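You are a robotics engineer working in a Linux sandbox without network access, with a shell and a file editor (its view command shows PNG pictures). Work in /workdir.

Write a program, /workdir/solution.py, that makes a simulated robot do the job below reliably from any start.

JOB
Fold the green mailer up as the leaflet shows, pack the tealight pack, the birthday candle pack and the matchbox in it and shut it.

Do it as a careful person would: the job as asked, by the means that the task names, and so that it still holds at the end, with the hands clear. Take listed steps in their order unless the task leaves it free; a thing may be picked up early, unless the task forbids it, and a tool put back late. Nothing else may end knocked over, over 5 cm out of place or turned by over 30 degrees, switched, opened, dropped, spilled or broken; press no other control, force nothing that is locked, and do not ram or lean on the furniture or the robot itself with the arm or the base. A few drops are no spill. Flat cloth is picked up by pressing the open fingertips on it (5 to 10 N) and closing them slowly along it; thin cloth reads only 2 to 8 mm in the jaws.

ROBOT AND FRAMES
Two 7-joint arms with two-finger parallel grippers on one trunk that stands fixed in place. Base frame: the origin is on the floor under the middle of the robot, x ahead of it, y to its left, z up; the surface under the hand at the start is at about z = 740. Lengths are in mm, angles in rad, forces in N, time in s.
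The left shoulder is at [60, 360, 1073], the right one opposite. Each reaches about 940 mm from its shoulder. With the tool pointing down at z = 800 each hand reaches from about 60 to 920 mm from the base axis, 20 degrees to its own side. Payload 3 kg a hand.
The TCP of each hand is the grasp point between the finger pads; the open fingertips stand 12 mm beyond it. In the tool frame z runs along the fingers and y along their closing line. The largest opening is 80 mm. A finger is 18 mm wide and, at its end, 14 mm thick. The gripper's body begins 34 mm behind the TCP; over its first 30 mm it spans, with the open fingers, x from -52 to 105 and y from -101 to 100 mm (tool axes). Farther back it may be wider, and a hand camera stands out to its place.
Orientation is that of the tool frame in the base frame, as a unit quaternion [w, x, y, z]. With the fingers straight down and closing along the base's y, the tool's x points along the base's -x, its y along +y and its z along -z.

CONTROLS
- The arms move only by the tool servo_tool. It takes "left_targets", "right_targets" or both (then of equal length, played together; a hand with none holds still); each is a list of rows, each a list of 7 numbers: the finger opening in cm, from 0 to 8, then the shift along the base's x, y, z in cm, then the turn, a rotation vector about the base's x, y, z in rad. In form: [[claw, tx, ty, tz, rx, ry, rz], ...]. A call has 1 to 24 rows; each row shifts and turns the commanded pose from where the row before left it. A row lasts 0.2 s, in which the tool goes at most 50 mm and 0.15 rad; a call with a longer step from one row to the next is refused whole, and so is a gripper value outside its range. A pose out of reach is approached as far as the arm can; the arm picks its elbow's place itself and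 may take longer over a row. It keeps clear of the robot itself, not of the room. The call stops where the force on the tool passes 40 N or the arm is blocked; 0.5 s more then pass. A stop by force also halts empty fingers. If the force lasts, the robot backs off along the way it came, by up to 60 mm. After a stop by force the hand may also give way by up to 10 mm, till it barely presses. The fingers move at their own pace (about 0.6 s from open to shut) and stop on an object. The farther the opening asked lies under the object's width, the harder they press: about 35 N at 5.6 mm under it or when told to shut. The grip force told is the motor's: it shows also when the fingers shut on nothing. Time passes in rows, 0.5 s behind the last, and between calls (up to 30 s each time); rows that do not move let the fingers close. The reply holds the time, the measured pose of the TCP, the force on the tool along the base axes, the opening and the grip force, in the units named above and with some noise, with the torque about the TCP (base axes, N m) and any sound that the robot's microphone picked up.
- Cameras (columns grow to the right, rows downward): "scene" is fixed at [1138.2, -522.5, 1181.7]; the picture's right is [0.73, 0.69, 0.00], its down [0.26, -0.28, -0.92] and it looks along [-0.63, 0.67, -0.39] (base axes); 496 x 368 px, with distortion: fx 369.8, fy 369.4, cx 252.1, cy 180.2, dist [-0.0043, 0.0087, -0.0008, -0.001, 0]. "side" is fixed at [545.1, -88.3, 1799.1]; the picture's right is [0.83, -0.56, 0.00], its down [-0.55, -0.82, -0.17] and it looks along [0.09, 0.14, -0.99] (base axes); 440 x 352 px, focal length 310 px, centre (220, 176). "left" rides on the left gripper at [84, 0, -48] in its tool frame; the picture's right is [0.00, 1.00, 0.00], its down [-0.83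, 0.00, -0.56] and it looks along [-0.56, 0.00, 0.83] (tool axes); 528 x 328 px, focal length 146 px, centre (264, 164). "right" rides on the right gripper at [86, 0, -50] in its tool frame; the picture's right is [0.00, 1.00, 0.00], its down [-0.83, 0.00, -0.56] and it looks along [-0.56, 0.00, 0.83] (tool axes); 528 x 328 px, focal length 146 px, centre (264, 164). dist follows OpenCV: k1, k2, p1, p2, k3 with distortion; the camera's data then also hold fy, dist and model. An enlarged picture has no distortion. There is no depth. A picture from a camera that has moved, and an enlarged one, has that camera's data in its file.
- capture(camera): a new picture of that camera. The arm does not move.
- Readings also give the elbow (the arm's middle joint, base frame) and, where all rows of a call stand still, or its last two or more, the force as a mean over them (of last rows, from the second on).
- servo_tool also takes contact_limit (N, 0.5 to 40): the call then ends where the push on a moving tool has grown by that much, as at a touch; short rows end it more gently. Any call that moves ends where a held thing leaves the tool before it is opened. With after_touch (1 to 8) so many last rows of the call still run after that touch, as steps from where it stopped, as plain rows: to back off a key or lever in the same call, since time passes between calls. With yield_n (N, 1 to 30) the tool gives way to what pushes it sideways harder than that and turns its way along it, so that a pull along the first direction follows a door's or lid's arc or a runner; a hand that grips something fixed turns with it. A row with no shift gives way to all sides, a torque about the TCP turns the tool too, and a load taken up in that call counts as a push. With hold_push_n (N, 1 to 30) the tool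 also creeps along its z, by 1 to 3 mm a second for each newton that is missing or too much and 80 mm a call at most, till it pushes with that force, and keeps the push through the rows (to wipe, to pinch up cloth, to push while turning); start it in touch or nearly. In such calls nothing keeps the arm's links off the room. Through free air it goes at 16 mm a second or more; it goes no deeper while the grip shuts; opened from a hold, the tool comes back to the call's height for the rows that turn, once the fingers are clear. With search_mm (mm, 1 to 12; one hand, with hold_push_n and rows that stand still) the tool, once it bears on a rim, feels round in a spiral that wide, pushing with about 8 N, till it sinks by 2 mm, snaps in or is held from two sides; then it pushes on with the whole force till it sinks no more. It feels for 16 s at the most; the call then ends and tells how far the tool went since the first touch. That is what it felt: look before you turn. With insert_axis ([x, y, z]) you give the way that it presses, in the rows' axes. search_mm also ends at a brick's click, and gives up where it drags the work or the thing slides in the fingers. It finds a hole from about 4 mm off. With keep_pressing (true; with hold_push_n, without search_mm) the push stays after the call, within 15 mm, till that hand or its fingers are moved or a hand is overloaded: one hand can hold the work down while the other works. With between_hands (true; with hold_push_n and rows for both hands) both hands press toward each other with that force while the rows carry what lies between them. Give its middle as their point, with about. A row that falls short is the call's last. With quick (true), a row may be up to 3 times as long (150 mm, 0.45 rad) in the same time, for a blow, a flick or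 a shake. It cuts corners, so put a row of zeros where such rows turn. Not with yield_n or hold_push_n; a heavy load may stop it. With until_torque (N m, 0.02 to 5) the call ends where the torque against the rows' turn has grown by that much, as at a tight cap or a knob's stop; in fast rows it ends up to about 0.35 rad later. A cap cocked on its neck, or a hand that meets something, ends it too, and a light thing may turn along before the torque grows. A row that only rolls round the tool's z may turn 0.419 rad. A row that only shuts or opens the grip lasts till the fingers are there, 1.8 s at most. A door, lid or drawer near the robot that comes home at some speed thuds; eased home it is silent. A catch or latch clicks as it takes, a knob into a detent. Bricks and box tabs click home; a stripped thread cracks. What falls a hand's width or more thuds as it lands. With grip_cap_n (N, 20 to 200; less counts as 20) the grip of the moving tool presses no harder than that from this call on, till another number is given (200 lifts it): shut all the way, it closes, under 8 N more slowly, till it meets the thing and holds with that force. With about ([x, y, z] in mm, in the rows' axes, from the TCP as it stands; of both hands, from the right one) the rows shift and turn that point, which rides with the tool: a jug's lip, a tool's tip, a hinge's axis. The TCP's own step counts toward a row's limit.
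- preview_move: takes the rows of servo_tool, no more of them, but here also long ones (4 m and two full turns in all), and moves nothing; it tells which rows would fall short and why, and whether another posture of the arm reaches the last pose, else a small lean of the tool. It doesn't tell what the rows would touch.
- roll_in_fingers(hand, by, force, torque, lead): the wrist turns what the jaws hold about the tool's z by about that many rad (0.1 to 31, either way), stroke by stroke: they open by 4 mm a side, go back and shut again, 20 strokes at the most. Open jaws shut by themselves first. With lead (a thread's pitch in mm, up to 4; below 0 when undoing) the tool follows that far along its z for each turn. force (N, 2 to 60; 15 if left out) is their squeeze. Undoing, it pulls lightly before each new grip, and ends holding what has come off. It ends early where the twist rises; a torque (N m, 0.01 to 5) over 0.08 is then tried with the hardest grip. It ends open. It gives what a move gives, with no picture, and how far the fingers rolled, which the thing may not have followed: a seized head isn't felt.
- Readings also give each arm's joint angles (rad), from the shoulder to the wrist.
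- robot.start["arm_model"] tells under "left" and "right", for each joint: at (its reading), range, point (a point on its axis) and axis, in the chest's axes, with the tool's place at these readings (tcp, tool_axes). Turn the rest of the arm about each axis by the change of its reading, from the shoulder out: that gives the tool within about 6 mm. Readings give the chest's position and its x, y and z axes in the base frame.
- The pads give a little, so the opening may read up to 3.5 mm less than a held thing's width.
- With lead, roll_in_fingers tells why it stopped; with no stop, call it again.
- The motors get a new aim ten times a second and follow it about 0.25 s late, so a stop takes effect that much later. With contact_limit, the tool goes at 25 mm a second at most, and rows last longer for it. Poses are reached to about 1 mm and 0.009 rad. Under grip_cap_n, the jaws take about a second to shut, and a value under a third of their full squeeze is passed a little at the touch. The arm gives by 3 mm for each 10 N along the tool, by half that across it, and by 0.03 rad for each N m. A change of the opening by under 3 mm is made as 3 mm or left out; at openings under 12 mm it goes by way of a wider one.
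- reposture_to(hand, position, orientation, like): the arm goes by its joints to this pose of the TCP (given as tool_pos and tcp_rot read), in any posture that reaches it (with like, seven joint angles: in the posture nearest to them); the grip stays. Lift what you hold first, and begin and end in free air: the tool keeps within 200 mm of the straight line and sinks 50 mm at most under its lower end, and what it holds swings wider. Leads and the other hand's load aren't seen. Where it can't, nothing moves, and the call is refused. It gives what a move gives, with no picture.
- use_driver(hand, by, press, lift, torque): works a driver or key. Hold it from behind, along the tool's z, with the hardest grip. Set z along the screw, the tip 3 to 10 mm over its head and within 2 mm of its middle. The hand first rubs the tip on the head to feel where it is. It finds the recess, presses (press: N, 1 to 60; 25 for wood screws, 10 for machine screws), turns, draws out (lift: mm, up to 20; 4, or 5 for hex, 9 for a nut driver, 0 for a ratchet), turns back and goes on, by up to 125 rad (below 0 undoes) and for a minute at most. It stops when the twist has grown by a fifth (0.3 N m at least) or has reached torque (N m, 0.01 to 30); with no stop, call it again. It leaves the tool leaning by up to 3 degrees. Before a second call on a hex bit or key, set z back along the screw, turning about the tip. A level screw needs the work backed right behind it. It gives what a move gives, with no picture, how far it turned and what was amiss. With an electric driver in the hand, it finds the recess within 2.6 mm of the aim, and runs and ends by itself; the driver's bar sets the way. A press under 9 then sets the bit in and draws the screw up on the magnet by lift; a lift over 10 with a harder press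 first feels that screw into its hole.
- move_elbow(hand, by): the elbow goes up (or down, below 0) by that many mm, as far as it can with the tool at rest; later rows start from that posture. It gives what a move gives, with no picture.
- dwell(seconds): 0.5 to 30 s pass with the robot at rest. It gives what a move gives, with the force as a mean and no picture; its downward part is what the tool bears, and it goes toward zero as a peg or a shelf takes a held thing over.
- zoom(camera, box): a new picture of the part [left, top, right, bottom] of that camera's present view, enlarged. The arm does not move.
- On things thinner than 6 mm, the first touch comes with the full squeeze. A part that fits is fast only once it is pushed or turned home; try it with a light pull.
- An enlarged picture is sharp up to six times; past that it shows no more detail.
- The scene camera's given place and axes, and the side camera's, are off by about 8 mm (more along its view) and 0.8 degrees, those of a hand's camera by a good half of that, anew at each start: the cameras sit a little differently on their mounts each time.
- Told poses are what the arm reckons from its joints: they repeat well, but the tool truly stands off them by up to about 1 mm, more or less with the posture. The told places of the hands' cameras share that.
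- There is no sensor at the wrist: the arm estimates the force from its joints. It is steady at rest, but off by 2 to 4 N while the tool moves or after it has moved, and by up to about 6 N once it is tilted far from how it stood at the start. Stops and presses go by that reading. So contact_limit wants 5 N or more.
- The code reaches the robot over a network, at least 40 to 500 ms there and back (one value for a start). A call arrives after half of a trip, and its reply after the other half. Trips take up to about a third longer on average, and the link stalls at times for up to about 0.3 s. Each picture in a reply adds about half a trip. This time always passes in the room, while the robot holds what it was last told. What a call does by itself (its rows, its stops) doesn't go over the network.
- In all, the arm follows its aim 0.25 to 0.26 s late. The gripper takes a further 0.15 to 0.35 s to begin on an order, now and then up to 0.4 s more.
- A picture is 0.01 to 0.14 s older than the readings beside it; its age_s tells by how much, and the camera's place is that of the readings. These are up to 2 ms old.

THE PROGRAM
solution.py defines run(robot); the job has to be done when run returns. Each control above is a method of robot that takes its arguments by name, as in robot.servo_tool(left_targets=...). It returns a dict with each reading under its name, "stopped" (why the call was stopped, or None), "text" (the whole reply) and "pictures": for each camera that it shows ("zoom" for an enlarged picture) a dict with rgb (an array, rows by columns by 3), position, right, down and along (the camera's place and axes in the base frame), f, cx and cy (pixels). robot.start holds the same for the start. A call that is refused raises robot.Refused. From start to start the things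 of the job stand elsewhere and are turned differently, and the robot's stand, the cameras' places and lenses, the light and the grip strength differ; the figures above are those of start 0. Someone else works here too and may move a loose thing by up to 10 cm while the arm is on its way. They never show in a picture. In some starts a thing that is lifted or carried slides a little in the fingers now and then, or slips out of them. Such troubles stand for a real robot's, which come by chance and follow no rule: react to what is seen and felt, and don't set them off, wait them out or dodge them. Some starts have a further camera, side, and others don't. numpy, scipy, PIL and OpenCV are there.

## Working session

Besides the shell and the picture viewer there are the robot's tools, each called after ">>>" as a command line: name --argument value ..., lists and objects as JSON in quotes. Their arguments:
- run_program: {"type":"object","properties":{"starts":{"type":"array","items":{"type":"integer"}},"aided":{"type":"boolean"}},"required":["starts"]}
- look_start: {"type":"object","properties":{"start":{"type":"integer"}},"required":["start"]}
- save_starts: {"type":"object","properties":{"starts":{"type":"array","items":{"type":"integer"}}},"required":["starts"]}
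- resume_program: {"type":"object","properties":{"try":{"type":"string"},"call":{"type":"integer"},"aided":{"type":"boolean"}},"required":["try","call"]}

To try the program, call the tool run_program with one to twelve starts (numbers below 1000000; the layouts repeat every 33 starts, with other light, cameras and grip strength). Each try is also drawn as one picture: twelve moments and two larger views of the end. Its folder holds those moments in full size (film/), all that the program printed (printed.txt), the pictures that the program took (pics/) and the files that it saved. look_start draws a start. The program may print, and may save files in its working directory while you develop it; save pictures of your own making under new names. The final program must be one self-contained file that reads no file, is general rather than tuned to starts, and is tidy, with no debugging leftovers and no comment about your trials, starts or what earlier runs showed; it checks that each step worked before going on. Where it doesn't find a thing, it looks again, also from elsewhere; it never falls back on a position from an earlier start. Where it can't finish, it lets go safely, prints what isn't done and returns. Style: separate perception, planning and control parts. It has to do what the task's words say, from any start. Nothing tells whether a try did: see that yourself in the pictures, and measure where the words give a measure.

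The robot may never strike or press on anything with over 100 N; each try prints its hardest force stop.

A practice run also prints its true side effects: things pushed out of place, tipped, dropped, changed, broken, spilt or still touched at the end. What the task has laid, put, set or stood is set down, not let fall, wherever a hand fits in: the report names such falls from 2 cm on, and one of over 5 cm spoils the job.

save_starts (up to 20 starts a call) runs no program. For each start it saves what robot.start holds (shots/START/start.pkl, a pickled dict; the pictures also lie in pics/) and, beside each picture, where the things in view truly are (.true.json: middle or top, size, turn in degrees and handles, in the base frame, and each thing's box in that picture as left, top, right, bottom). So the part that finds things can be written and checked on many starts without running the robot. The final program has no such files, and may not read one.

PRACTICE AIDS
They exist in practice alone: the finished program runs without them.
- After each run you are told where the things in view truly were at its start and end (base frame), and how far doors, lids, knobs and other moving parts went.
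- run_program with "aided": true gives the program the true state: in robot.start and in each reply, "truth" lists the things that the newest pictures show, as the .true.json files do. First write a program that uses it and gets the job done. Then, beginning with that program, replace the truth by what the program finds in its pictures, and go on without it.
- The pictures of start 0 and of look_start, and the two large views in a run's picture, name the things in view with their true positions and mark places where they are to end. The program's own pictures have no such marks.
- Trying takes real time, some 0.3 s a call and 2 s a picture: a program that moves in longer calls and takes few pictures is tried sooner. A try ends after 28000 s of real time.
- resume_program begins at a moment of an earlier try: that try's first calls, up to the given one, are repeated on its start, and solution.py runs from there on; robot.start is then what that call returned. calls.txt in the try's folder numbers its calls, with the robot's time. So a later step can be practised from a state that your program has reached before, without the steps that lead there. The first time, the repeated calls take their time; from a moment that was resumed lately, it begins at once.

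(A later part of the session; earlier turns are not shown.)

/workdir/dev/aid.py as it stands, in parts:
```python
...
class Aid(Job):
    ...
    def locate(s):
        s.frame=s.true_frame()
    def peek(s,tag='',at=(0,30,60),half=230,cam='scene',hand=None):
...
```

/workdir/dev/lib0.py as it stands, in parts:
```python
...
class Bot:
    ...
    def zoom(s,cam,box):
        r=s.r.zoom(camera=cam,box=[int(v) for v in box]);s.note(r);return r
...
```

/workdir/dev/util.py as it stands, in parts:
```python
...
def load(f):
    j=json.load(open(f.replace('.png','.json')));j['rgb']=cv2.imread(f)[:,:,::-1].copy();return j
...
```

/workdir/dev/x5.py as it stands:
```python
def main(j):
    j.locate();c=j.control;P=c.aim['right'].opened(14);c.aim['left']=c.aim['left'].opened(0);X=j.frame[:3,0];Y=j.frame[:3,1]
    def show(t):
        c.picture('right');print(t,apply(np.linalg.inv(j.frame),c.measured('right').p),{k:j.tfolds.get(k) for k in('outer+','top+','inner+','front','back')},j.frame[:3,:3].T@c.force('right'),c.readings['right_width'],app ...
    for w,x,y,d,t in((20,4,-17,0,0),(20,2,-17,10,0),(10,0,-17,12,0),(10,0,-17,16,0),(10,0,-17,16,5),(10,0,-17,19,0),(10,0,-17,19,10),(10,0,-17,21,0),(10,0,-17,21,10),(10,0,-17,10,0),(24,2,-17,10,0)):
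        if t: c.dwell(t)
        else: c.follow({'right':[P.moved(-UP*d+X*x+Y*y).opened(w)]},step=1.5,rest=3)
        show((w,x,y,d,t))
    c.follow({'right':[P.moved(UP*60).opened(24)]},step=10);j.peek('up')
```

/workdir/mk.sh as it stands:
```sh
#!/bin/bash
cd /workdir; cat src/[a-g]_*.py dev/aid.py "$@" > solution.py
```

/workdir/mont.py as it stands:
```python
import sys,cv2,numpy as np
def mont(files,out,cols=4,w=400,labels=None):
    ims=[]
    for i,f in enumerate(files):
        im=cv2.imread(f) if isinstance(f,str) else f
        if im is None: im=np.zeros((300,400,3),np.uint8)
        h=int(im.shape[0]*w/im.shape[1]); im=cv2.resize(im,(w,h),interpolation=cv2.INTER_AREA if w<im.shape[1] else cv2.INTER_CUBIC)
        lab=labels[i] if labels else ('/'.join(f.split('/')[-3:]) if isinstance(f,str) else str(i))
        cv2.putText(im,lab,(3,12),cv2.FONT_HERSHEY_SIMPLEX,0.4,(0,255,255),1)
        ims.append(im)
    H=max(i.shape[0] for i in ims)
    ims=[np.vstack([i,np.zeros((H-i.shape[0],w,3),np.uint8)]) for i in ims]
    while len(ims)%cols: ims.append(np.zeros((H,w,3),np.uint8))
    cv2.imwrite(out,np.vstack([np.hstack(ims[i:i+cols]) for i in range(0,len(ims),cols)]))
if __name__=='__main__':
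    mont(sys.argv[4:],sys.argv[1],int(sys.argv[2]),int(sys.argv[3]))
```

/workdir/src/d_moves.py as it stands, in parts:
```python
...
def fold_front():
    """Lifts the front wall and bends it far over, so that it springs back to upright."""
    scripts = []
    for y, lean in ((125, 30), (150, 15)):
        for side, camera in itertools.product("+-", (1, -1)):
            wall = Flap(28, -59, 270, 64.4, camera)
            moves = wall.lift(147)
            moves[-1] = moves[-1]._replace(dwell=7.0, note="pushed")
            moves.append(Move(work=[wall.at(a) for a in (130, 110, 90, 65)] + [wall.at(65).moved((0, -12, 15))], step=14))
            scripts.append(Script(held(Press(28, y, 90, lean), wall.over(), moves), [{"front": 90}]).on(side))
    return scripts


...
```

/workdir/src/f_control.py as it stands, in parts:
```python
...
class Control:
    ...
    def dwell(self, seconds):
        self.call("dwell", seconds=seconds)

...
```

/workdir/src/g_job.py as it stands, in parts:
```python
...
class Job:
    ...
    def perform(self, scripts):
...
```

>>> resume_program --try "042_start8" --call 189 --aided true

```text
start 8: the program ran to its end; ended at 427 s after 28 calls; force stops 0; side effects: parcel left dust is still touched; picture: runs/055_start8/film.png
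truly, at the start (base frame, mm): green mailer middle [536.0, 137.0, 741.0], turned -71.0 degrees; tealight pack middle [744.0, -168.0, 749.0], turned 167.0 degrees; green mailer inside top [540.0, 139.0, 743.0], turned -71.0 degrees; birthday candle pack middle [743.0, -15.0, 748.0], turned 124.0 degrees; matchbox middle [812.0, 34.0, 748.0], turned 137.0 degrees; green mailer left back ear middle [586.0, 272.0, 741.0], turned to 0.0 degrees (shut 90.0, open 0.0); green mailer left wall top middle [486.0, 286.0, 741.0], turned to 0.0 degrees (shut 90.0, open 0.0); green mailer left outer wall middle [498.0, 252.0, 741.0], turned to -0.0 degrees (shut 90.0, open 0.0); green mailer left inner wall middle [475.0, 319.0, 741.0], turned to 0.0 degrees (shut 90.0, open 0.0); green mailer left lid wing middle [676.0, 292.0, 741.0], turned to 0.0 degrees (shut 90.0, open 0.0); green mailer back wall middle [623.0, 167.0, 741.0], turned to -0.0 degrees (shut 90.0, open 0.0); green mailer right inner wall middle [598.0, -45.0, 741.0], turned to 0.0 degrees (shut 90.0, open 0.0); green mailer left front ear middle [415.0, 214.0, 741.0], turned to -0.0 degrees (shut 90.0, open 0.0); green mailer right wall top middle [587.0, -11.0, 741.0], turned to 0.0 degrees (shut 90.0, open 0.0); green mailer lid middle [708.0, 196.0, 741.0], turned to -0.0 degrees (shut 90.0, open 0.0); green mailer right outer wall middle [575.0, 23.0, 741.0], turned to -0.0 degrees (shut 90.0, open 0.0)
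truly, at the end (base frame, mm): green mailer middle [522.0, 132.0, 742.0], turned -75.0 degrees; tealight pack middle [744.0, -168.0, 749.0], turned 167.0 degrees; green mailer inside top [526.0, 133.0, 743.0], turned -75.0 degrees; birthday candle pack middle [743.0, -15.0, 748.0], turned 124.0 degrees; matchbox middle [812.0, 34.0, 748.0], turned 137.0 degrees; green mailer left lid wing middle [571.0, 248.0, 864.0], turned to 26.3 degrees (shut 90.0, open 0.0); green mailer right inner wall middle [548.0, 36.0, 809.0], turned to 72.5 degrees (shut 90.0, open 0.0); green mailer right back ear middle [584.0, 55.0, 777.0], turned to 78.3 degrees (shut 90.0, open 0.0); green mailer right wall top middle [556.0, 7.0, 795.0], turned to 38.9 degrees (shut 90.0, open 0.0); green mailer right lid wing middle [634.0, 58.0, 861.0], turned to -1.5 degrees (shut 90.0, open 0.0); green mailer right outer wall middle [551.0, 27.0, 767.0], turned to 50.4 degrees (shut 90.0, open 0.0); green mailer right front ear middle [510.0, 37.0, 776.0], turned to 80.9 degrees (shut 90.0, open 0.0); green mailer lid middle [607.0, 155.0, 860.0], turned to -6.7 degrees (shut 90.0, open 0.0); green mailer left back ear middle [537.0, 234.0, 777.0], turned to 67.9 degrees (shut 90.0, open 0.0); green mailer back wall middle [585.0, 149.0, 774.0], turned to 79.5 degrees (shut 90.0, open 0.0); green mailer tuck flap middle [633.0, 163.0, 942.0], turned to -4.3 degrees (shut 90.0, open 0.0)
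truly, parts that move: green mailer left back ear turns from 90 (shut) to 0 (open) degrees: 0 at the start, 0 to 67.9 on the way, 67.9 at the end; green mailer left wall top turns from 90 (shut) to 0 (open) degrees: 0 at the start, 0 to 0 on the way, 0 at the end; green mailer left outer wall turns from 90 (shut) to 0 (open) degrees: -0 at the start, -0 to -0 on the way, -0 at the end; green mailer left inner wall turns from 90 (shut) to 0 (open) degrees: 0 at the start, 0 to 0 on the way, 0 at the end; green mailer left lid wing turns from 90 (shut) to 0 (open) degrees: 0 at the start, 0 to 29 on the way, 26.3 at the end; green mailer back wall turns from 90 (shut) to 0 (open) degrees: -0 at the start, -0 to 82.8 on the way, 79.5 at the end; green mailer right inner wall turns from 90 (shut) to 0 (open) degrees: 0 at the start, 0 to 123.2 on the way, 72.5 at the end; green mailer left front ear turns from 90 (shut) to 0 (open) degrees: -0 at the start, -0 to -0 on the way, -0 at the end
(20, 4, -17, 0, 0) [84.7  0.7 42.6] {'outer+': 90.4, 'top+': 52.9, 'inner+': 121.7, 'front': 81.1, 'back': 81.7} [-7.5  0.7 -0.3] 20.3 [-2.  -7.7  4. ]
(20, 2, -17, 10, 0) [84.4  2.  37.1] {'outer+': 90.4, 'top+': 54.2, 'inner+': 120.2, 'front': 81.6, 'back': 81.7} [-3.4  1.7  9.3] 20.2 [-2.4 -5.5  1. ]
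(10, 0, -17, 12, 0) [82.7  2.1 36.9] {'outer+': 90.4, 'top+': 59.2, 'inner+': 119.5, 'front': 81.8, 'back': 81.8} [-1.7  0.1 12.7] 10.8 [-2.4 -5.5  1. ]
(10, 0, -17, 16, 0) [82.6  2.1 36.6] {'outer+': 90.3, 'top+': 62.5, 'inner+': 116.4, 'front': 82.2, 'back': 82.1} [-0.4 -3.5 21. ] 10.8 [-2.4 -5.5  1. ]
(10, 0, -17, 16, 5) [82.4  2.2 36. ] {'outer+': 90.1, 'top+': 67.2, 'inner+': 111.8, 'front': 82.6, 'back': 82.6} [-0.9 -2.9 20.2] 11.1 [-2.4 -5.5  1. ]
(10, 0, -17, 19, 0) [82.2  2.4 35.8] {'outer+': 90.1, 'top+': 68.9, 'inner+': 109.9, 'front': 82.8, 'back': 82.7} [ 0.2 -5.5 25.5] 11.2 [-2.4 -5.5  1. ]
(10, 0, -17, 19, 10) [82.2  2.5 35.8] {'outer+': 90.1, 'top+': 69.0, 'inner+': 109.8, 'front': 82.8, 'back': 82.7} [ 0.1 -4.9 25.3] 11.2 [-2.4 -5.5  1. ]
(10, 0, -17, 21, 0) [82.1  2.6 35.8] {'outer+': 90.1, 'top+': 69.1, 'inner+': 109.8, 'front': 82.8, 'back': 82.7} [ 1.5 -7.7 29.9] 11.2 [-3.3 -5.2  1. ]
(10, 0, -17, 21, 10) [82.   2.9 36.1] {'outer+': 90.1, 'top+': 69.1, 'inner+': 109.7, 'front': 82.8, 'back': 82.8} [ 0.9 -6.7 29.7] 11.2 [-3.3 -5.2  1. ]
(10, 0, -17, 10, 0) [81.9  1.3 36.2] {'outer+': 90.0, 'top+': 69.0, 'inner+': 111.0, 'front': 82.8, 'back': 82.7} [-4.   2.1  7.4] 10.6 [-3.6 -6.2  1. ]
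(24, 2, -17, 10, 0) [82.6  1.  36.1] {'outer+': 89.4, 'top+': 68.8, 'inner+': 103.6, 'front': 82.8, 'back': 82.4} [-5.3 -0.4  7.4] 23.7 [-3.6 -6.2  1. ]
#28 up | inner+=72 outer+=50 be+=78 wing-=26 top+=39 fe+=81 back=80 wing+=-2 be-=68 lid=-7 front=83? tuck=-4 | box [-1.1 -4.8  2. ] -1 0 | l[0.9 0.5 4.6] r[ 0.5  1.4 -0.6] w 2.8 23.7
```

```bash
cd /workdir; ls runs/055_start8/pics/*.png | tail -8; python3 - <<'E'
import cv2,glob,json
for f in sorted(glob.glob('runs/003_start0/pics/*zoom.png')): print(f,cv2.imread(f).shape,{k:v for k,v in json.load(open(f[:-3]+'json')).items() if k in('camera','position','f')})
E
python3 mont.py /tmp/m.png 3 520 runs/003_start0/pics/00[3-6]_zoom.png runs/003_start0/pics/010_zoom.png $(ls runs/055_start8/pics/*right.png | tail -3 | head -1)
```

```text
runs/055_start8/pics/245_right.png
runs/055_start8/pics/247_right.png
runs/055_start8/pics/250_right.png
runs/055_start8/pics/252_right.png
runs/055_start8/pics/254_right.png
runs/055_start8/pics/256_scene.png
runs/055_start8/pics/257_zoom.png
runs/055_start8/pics/258_side.png
runs/003_start0/pics/003_zoom.png (328, 528, 3) {'position': [531.9, 219.7, 1058.3], 'f': 298.6}
runs/003_start0/pics/004_zoom.png (328, 528, 3) {'position': [531.9, 219.7, 1058.3], 'f': 298.6}
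runs/003_start0/pics/005_zoom.png (328, 528, 3) {'position': [531.9, 219.7, 1058.2], 'f': 769.0}
runs/003_start0/pics/006_zoom.png (328, 528, 3) {'position': [531.9, 219.7, 1058.2], 'f': 769.0}
runs/003_start0/pics/010_zoom.png (328, 528, 3) {'position': [571.2, 291.9, 1018.8], 'f': 281.0}
runs/003_start0/pics/013_zoom.png (369, 496, 3) {'position': [1138.2, -522.5, 1181.7], 'f': 756.6}
runs/003_start0/pics/014_zoom.png (369, 496, 3) {'position': [1138.2, -522.5, 1181.7], 'f': 2003.6}
runs/003_start0/pics/016_zoom.png (369, 496, 3) {'position': [1138.2, -522.5, 1181.7], 'f': 756.6}
runs/003_start0/pics/017_zoom.png (369, 496, 3) {'position': [1138.2, -522.5, 1181.7], 'f': 2003.6}
```

View /tmp/m.png

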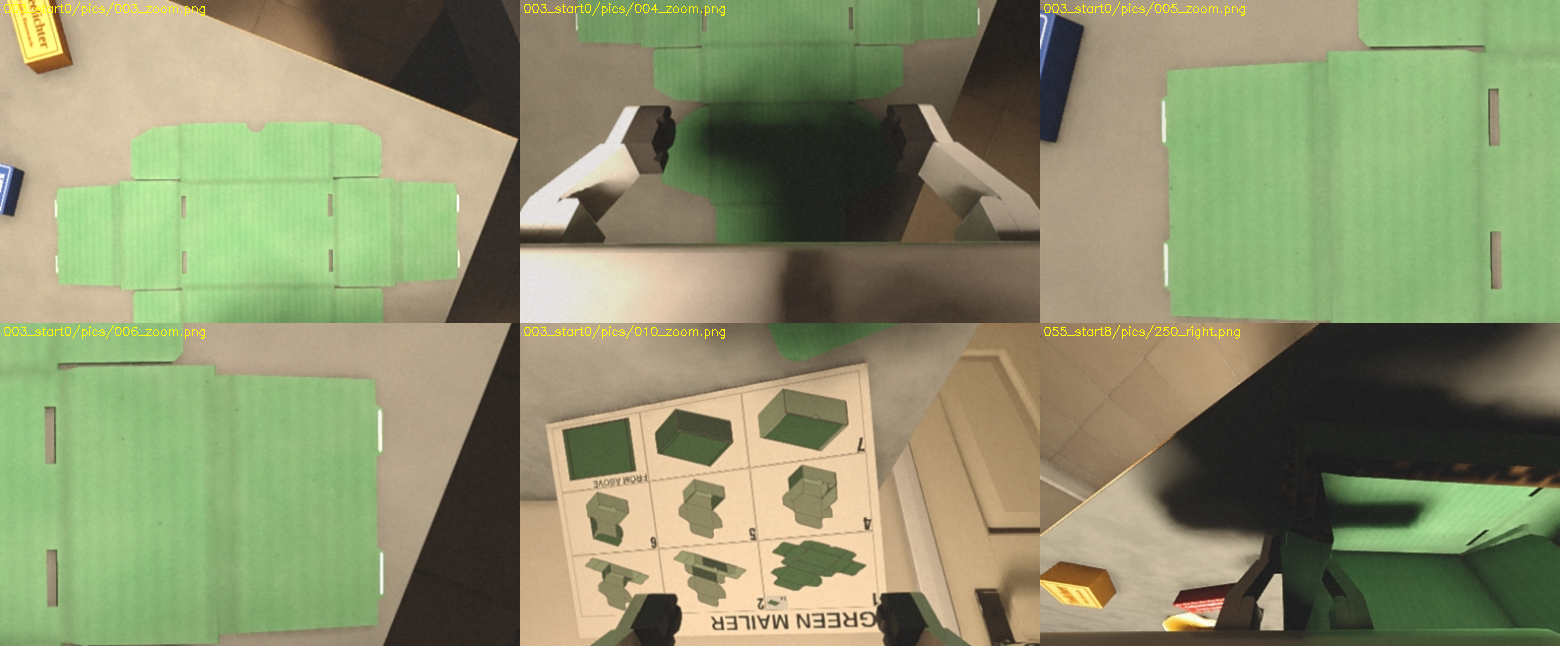

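```bash
cd /workdir; python3 - <<'E'
import cv2,numpy as np
a=cv2.imread('runs/003_start0/pics/005_zoom.png');b=cv2.imread('runs/003_start0/pics/006_zoom.png')
cr=[a[85:160,105:160],a[80:155,430:485],b[75:150,25:80],b[70:145,340:395],a[60:135,265:320]]
cv2.imwrite('/tmp/m.png',np.hstack([cv2.resize(c,None,fx=6,fy=6,interpolation=cv2.INTER_CUBIC) for c in cr]))
E
```

```text
(no output)
```

View /tmp/m.png

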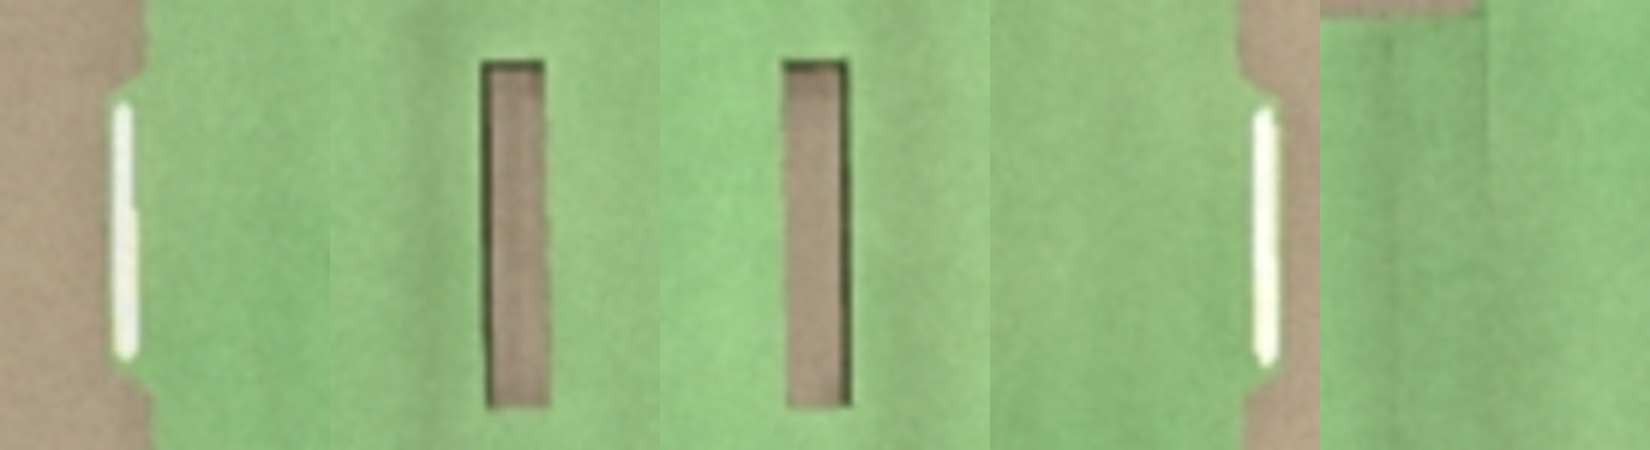

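```bash
cd /workdir; sed -i 's/for w,x,y,d,t in(.*$/for w,x,y,d,t in((20,4,-17,0,0),(20,2,-17,10,0),(34,1,-17,12,0),(34,0,-17,16,0),(34,0,-17,16,8),(34,0,-17,20,0),(34,0,-17,20,10),(34,0,-17,18,0),(24,0,-17,18,0),(18,0,-17,18,0),(13,0,-17,18,0),(0,2,-17,18,0),(0,2,-17,18,10),(24,2,-17,10,0)):/' dev/x5.py; ./mk.sh dev/x5.py
```

```text
(no output)
```

>>> resume_program --try "042_start8" --call 189 --aided true

```text
start 8: the program ran to its end; ended at 436 s after 34 calls; force stops 0; side effects: parcel left dust is still touched; picture: runs/056_start8/film.png
truly, at the start (base frame, mm): green mailer middle [536.0, 137.0, 741.0], turned -71.0 degrees; tealight pack middle [744.0, -168.0, 749.0], turned 167.0 degrees; green mailer inside top [540.0, 139.0, 743.0], turned -71.0 degrees; birthday candle pack middle [743.0, -15.0, 748.0], turned 124.0 degrees; matchbox middle [812.0, 34.0, 748.0], turned 137.0 degrees; green mailer left back ear middle [586.0, 272.0, 741.0], turned to 0.0 degrees (shut 90.0, open 0.0); green mailer left wall top middle [486.0, 286.0, 741.0], turned to 0.0 degrees (shut 90.0, open 0.0); green mailer left outer wall middle [498.0, 252.0, 741.0], turned to -0.0 degrees (shut 90.0, open 0.0); green mailer left inner wall middle [475.0, 319.0, 741.0], turned to 0.0 degrees (shut 90.0, open 0.0); green mailer left lid wing middle [676.0, 292.0, 741.0], turned to 0.0 degrees (shut 90.0, open 0.0); green mailer back wall middle [623.0, 167.0, 741.0], turned to -0.0 degrees (shut 90.0, open 0.0); green mailer right inner wall middle [598.0, -45.0, 741.0], turned to 0.0 degrees (shut 90.0, open 0.0); green mailer left front ear middle [415.0, 214.0, 741.0], turned to -0.0 degrees (shut 90.0, open 0.0); green mailer right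 wall top middle [587.0, -11.0, 741.0], turned to 0.0 degrees (shut 90.0, open 0.0); green mailer lid middle [708.0, 196.0, 741.0], turned to -0.0 degrees (shut 90.0, open 0.0); green mailer right outer wall middle [575.0, 23.0, 741.0], turned to -0.0 degrees (shut 90.0, open 0.0)
truly, at the end (base frame, mm): green mailer middle [521.0, 133.0, 744.0], turned -76.0 degrees; tealight pack middle [744.0, -168.0, 749.0], turned 167.0 degrees; green mailer inside top [525.0, 134.0, 746.0], turned -76.0 degrees; birthday candle pack middle [743.0, -15.0, 748.0], turned 124.0 degrees; matchbox middle [812.0, 34.0, 748.0], turned 137.0 degrees; green mailer left lid wing middle [571.0, 248.0, 864.0], turned to 27.3 degrees (shut 90.0, open 0.0); green mailer right wall top middle [544.0, 51.0, 811.0], turned to 75.6 degrees (shut 90.0, open 0.0); green mailer right back ear middle [578.0, 60.0, 777.0], turned to 89.7 degrees (shut 90.0, open 0.0); green mailer right lid wing middle [630.0, 56.0, 862.0], turned to -1.5 degrees (shut 90.0, open 0.0); green mailer right inner wall middle [542.0, 55.0, 780.0], turned to 103.6 degrees (shut 90.0, open 0.0); green mailer right outer wall middle [543.0, 48.0, 778.0], turned to 89.7 degrees (shut 90.0, open 0.0); green mailer right front ear middle [508.0, 42.0, 780.0], turned to 89.5 degrees (shut 90.0, open 0.0); green mailer lid middle [605.0, 154.0, 861.0], turned to -7.8 degrees (shut 90.0, open 0.0); green mailer left back ear middle [537.0, 235.0, 776.0], turned to 67.9 degrees (shut 90.0, open 0.0); green mailer back wall middle [583.0, 149.0, 774.0], turned to 83.0 degrees (shut 90.0, open 0.0); green mailer tuck flap middle [632.0, 161.0, 942.0], turned to -4.3 degrees (shut 90.0, open 0.0)
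truly, parts that move: green mailer left back ear turns from 90 (shut) to 0 (open) degrees: 0 at the start, 0 to 67.9 on the way, 67.9 at the end; green mailer left wall top turns from 90 (shut) to 0 (open) degrees: 0 at the start, 0 to 0 on the way, 0 at the end; green mailer left outer wall turns from 90 (shut) to 0 (open) degrees: -0 at the start, -0 to -0 on the way, -0 at the end; green mailer left inner wall turns from 90 (shut) to 0 (open) degrees: 0 at the start, 0 to 0 on the way, 0 at the end; green mailer left lid wing turns from 90 (shut) to 0 (open) degrees: 0 at the start, 0 to 29 on the way, 27.3 at the end; green mailer back wall turns from 90 (shut) to 0 (open) degrees: -0 at the start, -0 to 83.9 on the way, 83 at the end; green mailer right inner wall turns from 90 (shut) to 0 (open) degrees: 0 at the start, 0 to 123.2 on the way, 103.6 at the end; green mailer left front ear turns from 90 (shut) to 0 (open) degrees: -0 at the start, -0 to -0 on the way, -0 at the end
(20, 4, -17, 0, 0) [84.7  0.7 42.6] {'outer+': 90.4, 'top+': 52.9, 'inner+': 121.7, 'front': 81.1, 'back': 81.7} [-7.5  0.7 -0.3] 20.3 [-2.  -7.7  4. ]
(20, 2, -17, 10, 0) [84.4  2.  37.1] {'outer+': 90.4, 'top+': 54.2, 'inner+': 120.2, 'front': 81.6, 'back': 81.7} [-3.3  1.6  9.3] 20.2 [-2.4 -5.5  1. ]
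(34, 1, -17, 12, 0) [84.2  2.3 36.9] {'outer+': 90.4, 'top+': 55.7, 'inner+': 110.4, 'front': 81.8, 'back': 81.8} [-2.1 -0.5 13.6] 34.2 [-2.4 -5.5  1. ]
(34, 0, -17, 16, 0) [83.1  2.6 36.4] {'outer+': 90.5, 'top+': 63.6, 'inner+': 101.9, 'front': 82.2, 'back': 82.1} [ 0.4 -2.1 20.9] 34.2 [-2.4 -5.5  1. ]
(34, 0, -17, 16, 8) [82.5  2.5 35.1] {'outer+': 90.4, 'top+': 76.0, 'inner+': 89.6, 'front': 83.3, 'back': 83.1} [-1.5 -3.2 18.6] 34.2 [-2.4 -5.5  1. ]
(34, 0, -17, 20, 0) [82.1  2.5 34.2] {'outer+': 90.4, 'top+': 83.5, 'inner+': 81.6, 'front': 83.7, 'back': 83.6} [ 0.5 -4.9 25.1] 34.2 [-2.4 -5.5  1. ]
(34, 0, -17, 20, 10) [82.   2.5 34.1] {'outer+': 90.4, 'top+': 84.3, 'inner+': 80.5, 'front': 84.0, 'back': 83.9} [-2.4 -2.5 23.1] 34.2 [-3.3 -5.2  1. ]
(34, 0, -17, 18, 0) [82.   2.5 34.1] {'outer+': 90.3, 'top+': 84.3, 'inner+': 80.4, 'front': 84.0, 'back': 83.9} [-3.1 -0.9 19.1] 34.3 [-3.3 -5.2  1. ]
(24, 0, -17, 18, 0) [79.5  2.5 34.6] {'outer+': 90.2, 'top+': 81.3, 'inner+': 85.1, 'front': 84.0, 'back': 83.6} [-6.2  0.4 18.6] 25.3 [-3.3 -5.2  1. ]
(18, 0, -17, 18, 0) [78.5  2.7 34.9] {'outer+': 90.3, 'top+': 78.3, 'inner+': 89.6, 'front': 84.0, 'back': 83.4} [-7.5 -0.3 19.9] 19.9 [-2.4 -5.5  1. ]
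(13, 0, -17, 18, 0) [79.8  2.5 35.4] {'outer+': 89.5, 'top+': 74.9, 'inner+': 96.4, 'front': 84.0, 'back': 82.8} [-2.6 -1.1 21.9] 16.5 [-2.4 -5.5  1. ]
(0, 2, -17, 18, 0) [81.2  3.1 35.8] {'outer+': 89.5, 'top+': 71.6, 'inner+': 102.7, 'front': 84.0, 'back': 82.6} [-6.4 -0.2 23. ] 14.0 [-2.4 -5.5  1. ]
(0, 2, -17, 18, 10) [83.5  3.4 35.8] {'outer+': 89.9, 'top+': 71.5, 'inner+': 108.6, 'front': 84.0, 'back': 82.7} [-1.6 -1.2 23.6] 9.7 [-2.4 -5.5  1. ]
(24, 2, -17, 10, 0) [84.   2.  35.4] {'outer+': 89.7, 'top+': 76.3, 'inner+': 102.9, 'front': 84.0, 'back': 82.9} [-3.3  1.7  8.9] 23.7 [-2.4 -5.5  1. ]
#34 up | inner+=104 outer+=90 be+=90 wing-=27 top+=76 fe+=90 back=83 wing+=-2 be-=68 lid=-8 front=84? tuck=-4 | box [-2.4 -5.5  4. ] -2 3 | l[ 1.2 -1.5  3.8] r[ 0.3 -2.3 -1.2] w 2.8 23.7
```

```bash
cd /workdir; sed -i 's/moves = wall.lift(147)/moves = wall.lift(152)/' src/d_moves.py; cat > dev/x5.py <<'E'
def main(j):
    j.locate();j.perform(fold_front());j.peek('front done');j.control.dwell(30);j.peek('waited')
E
./mk.sh dev/x5.py
```

```text
(no output)
```

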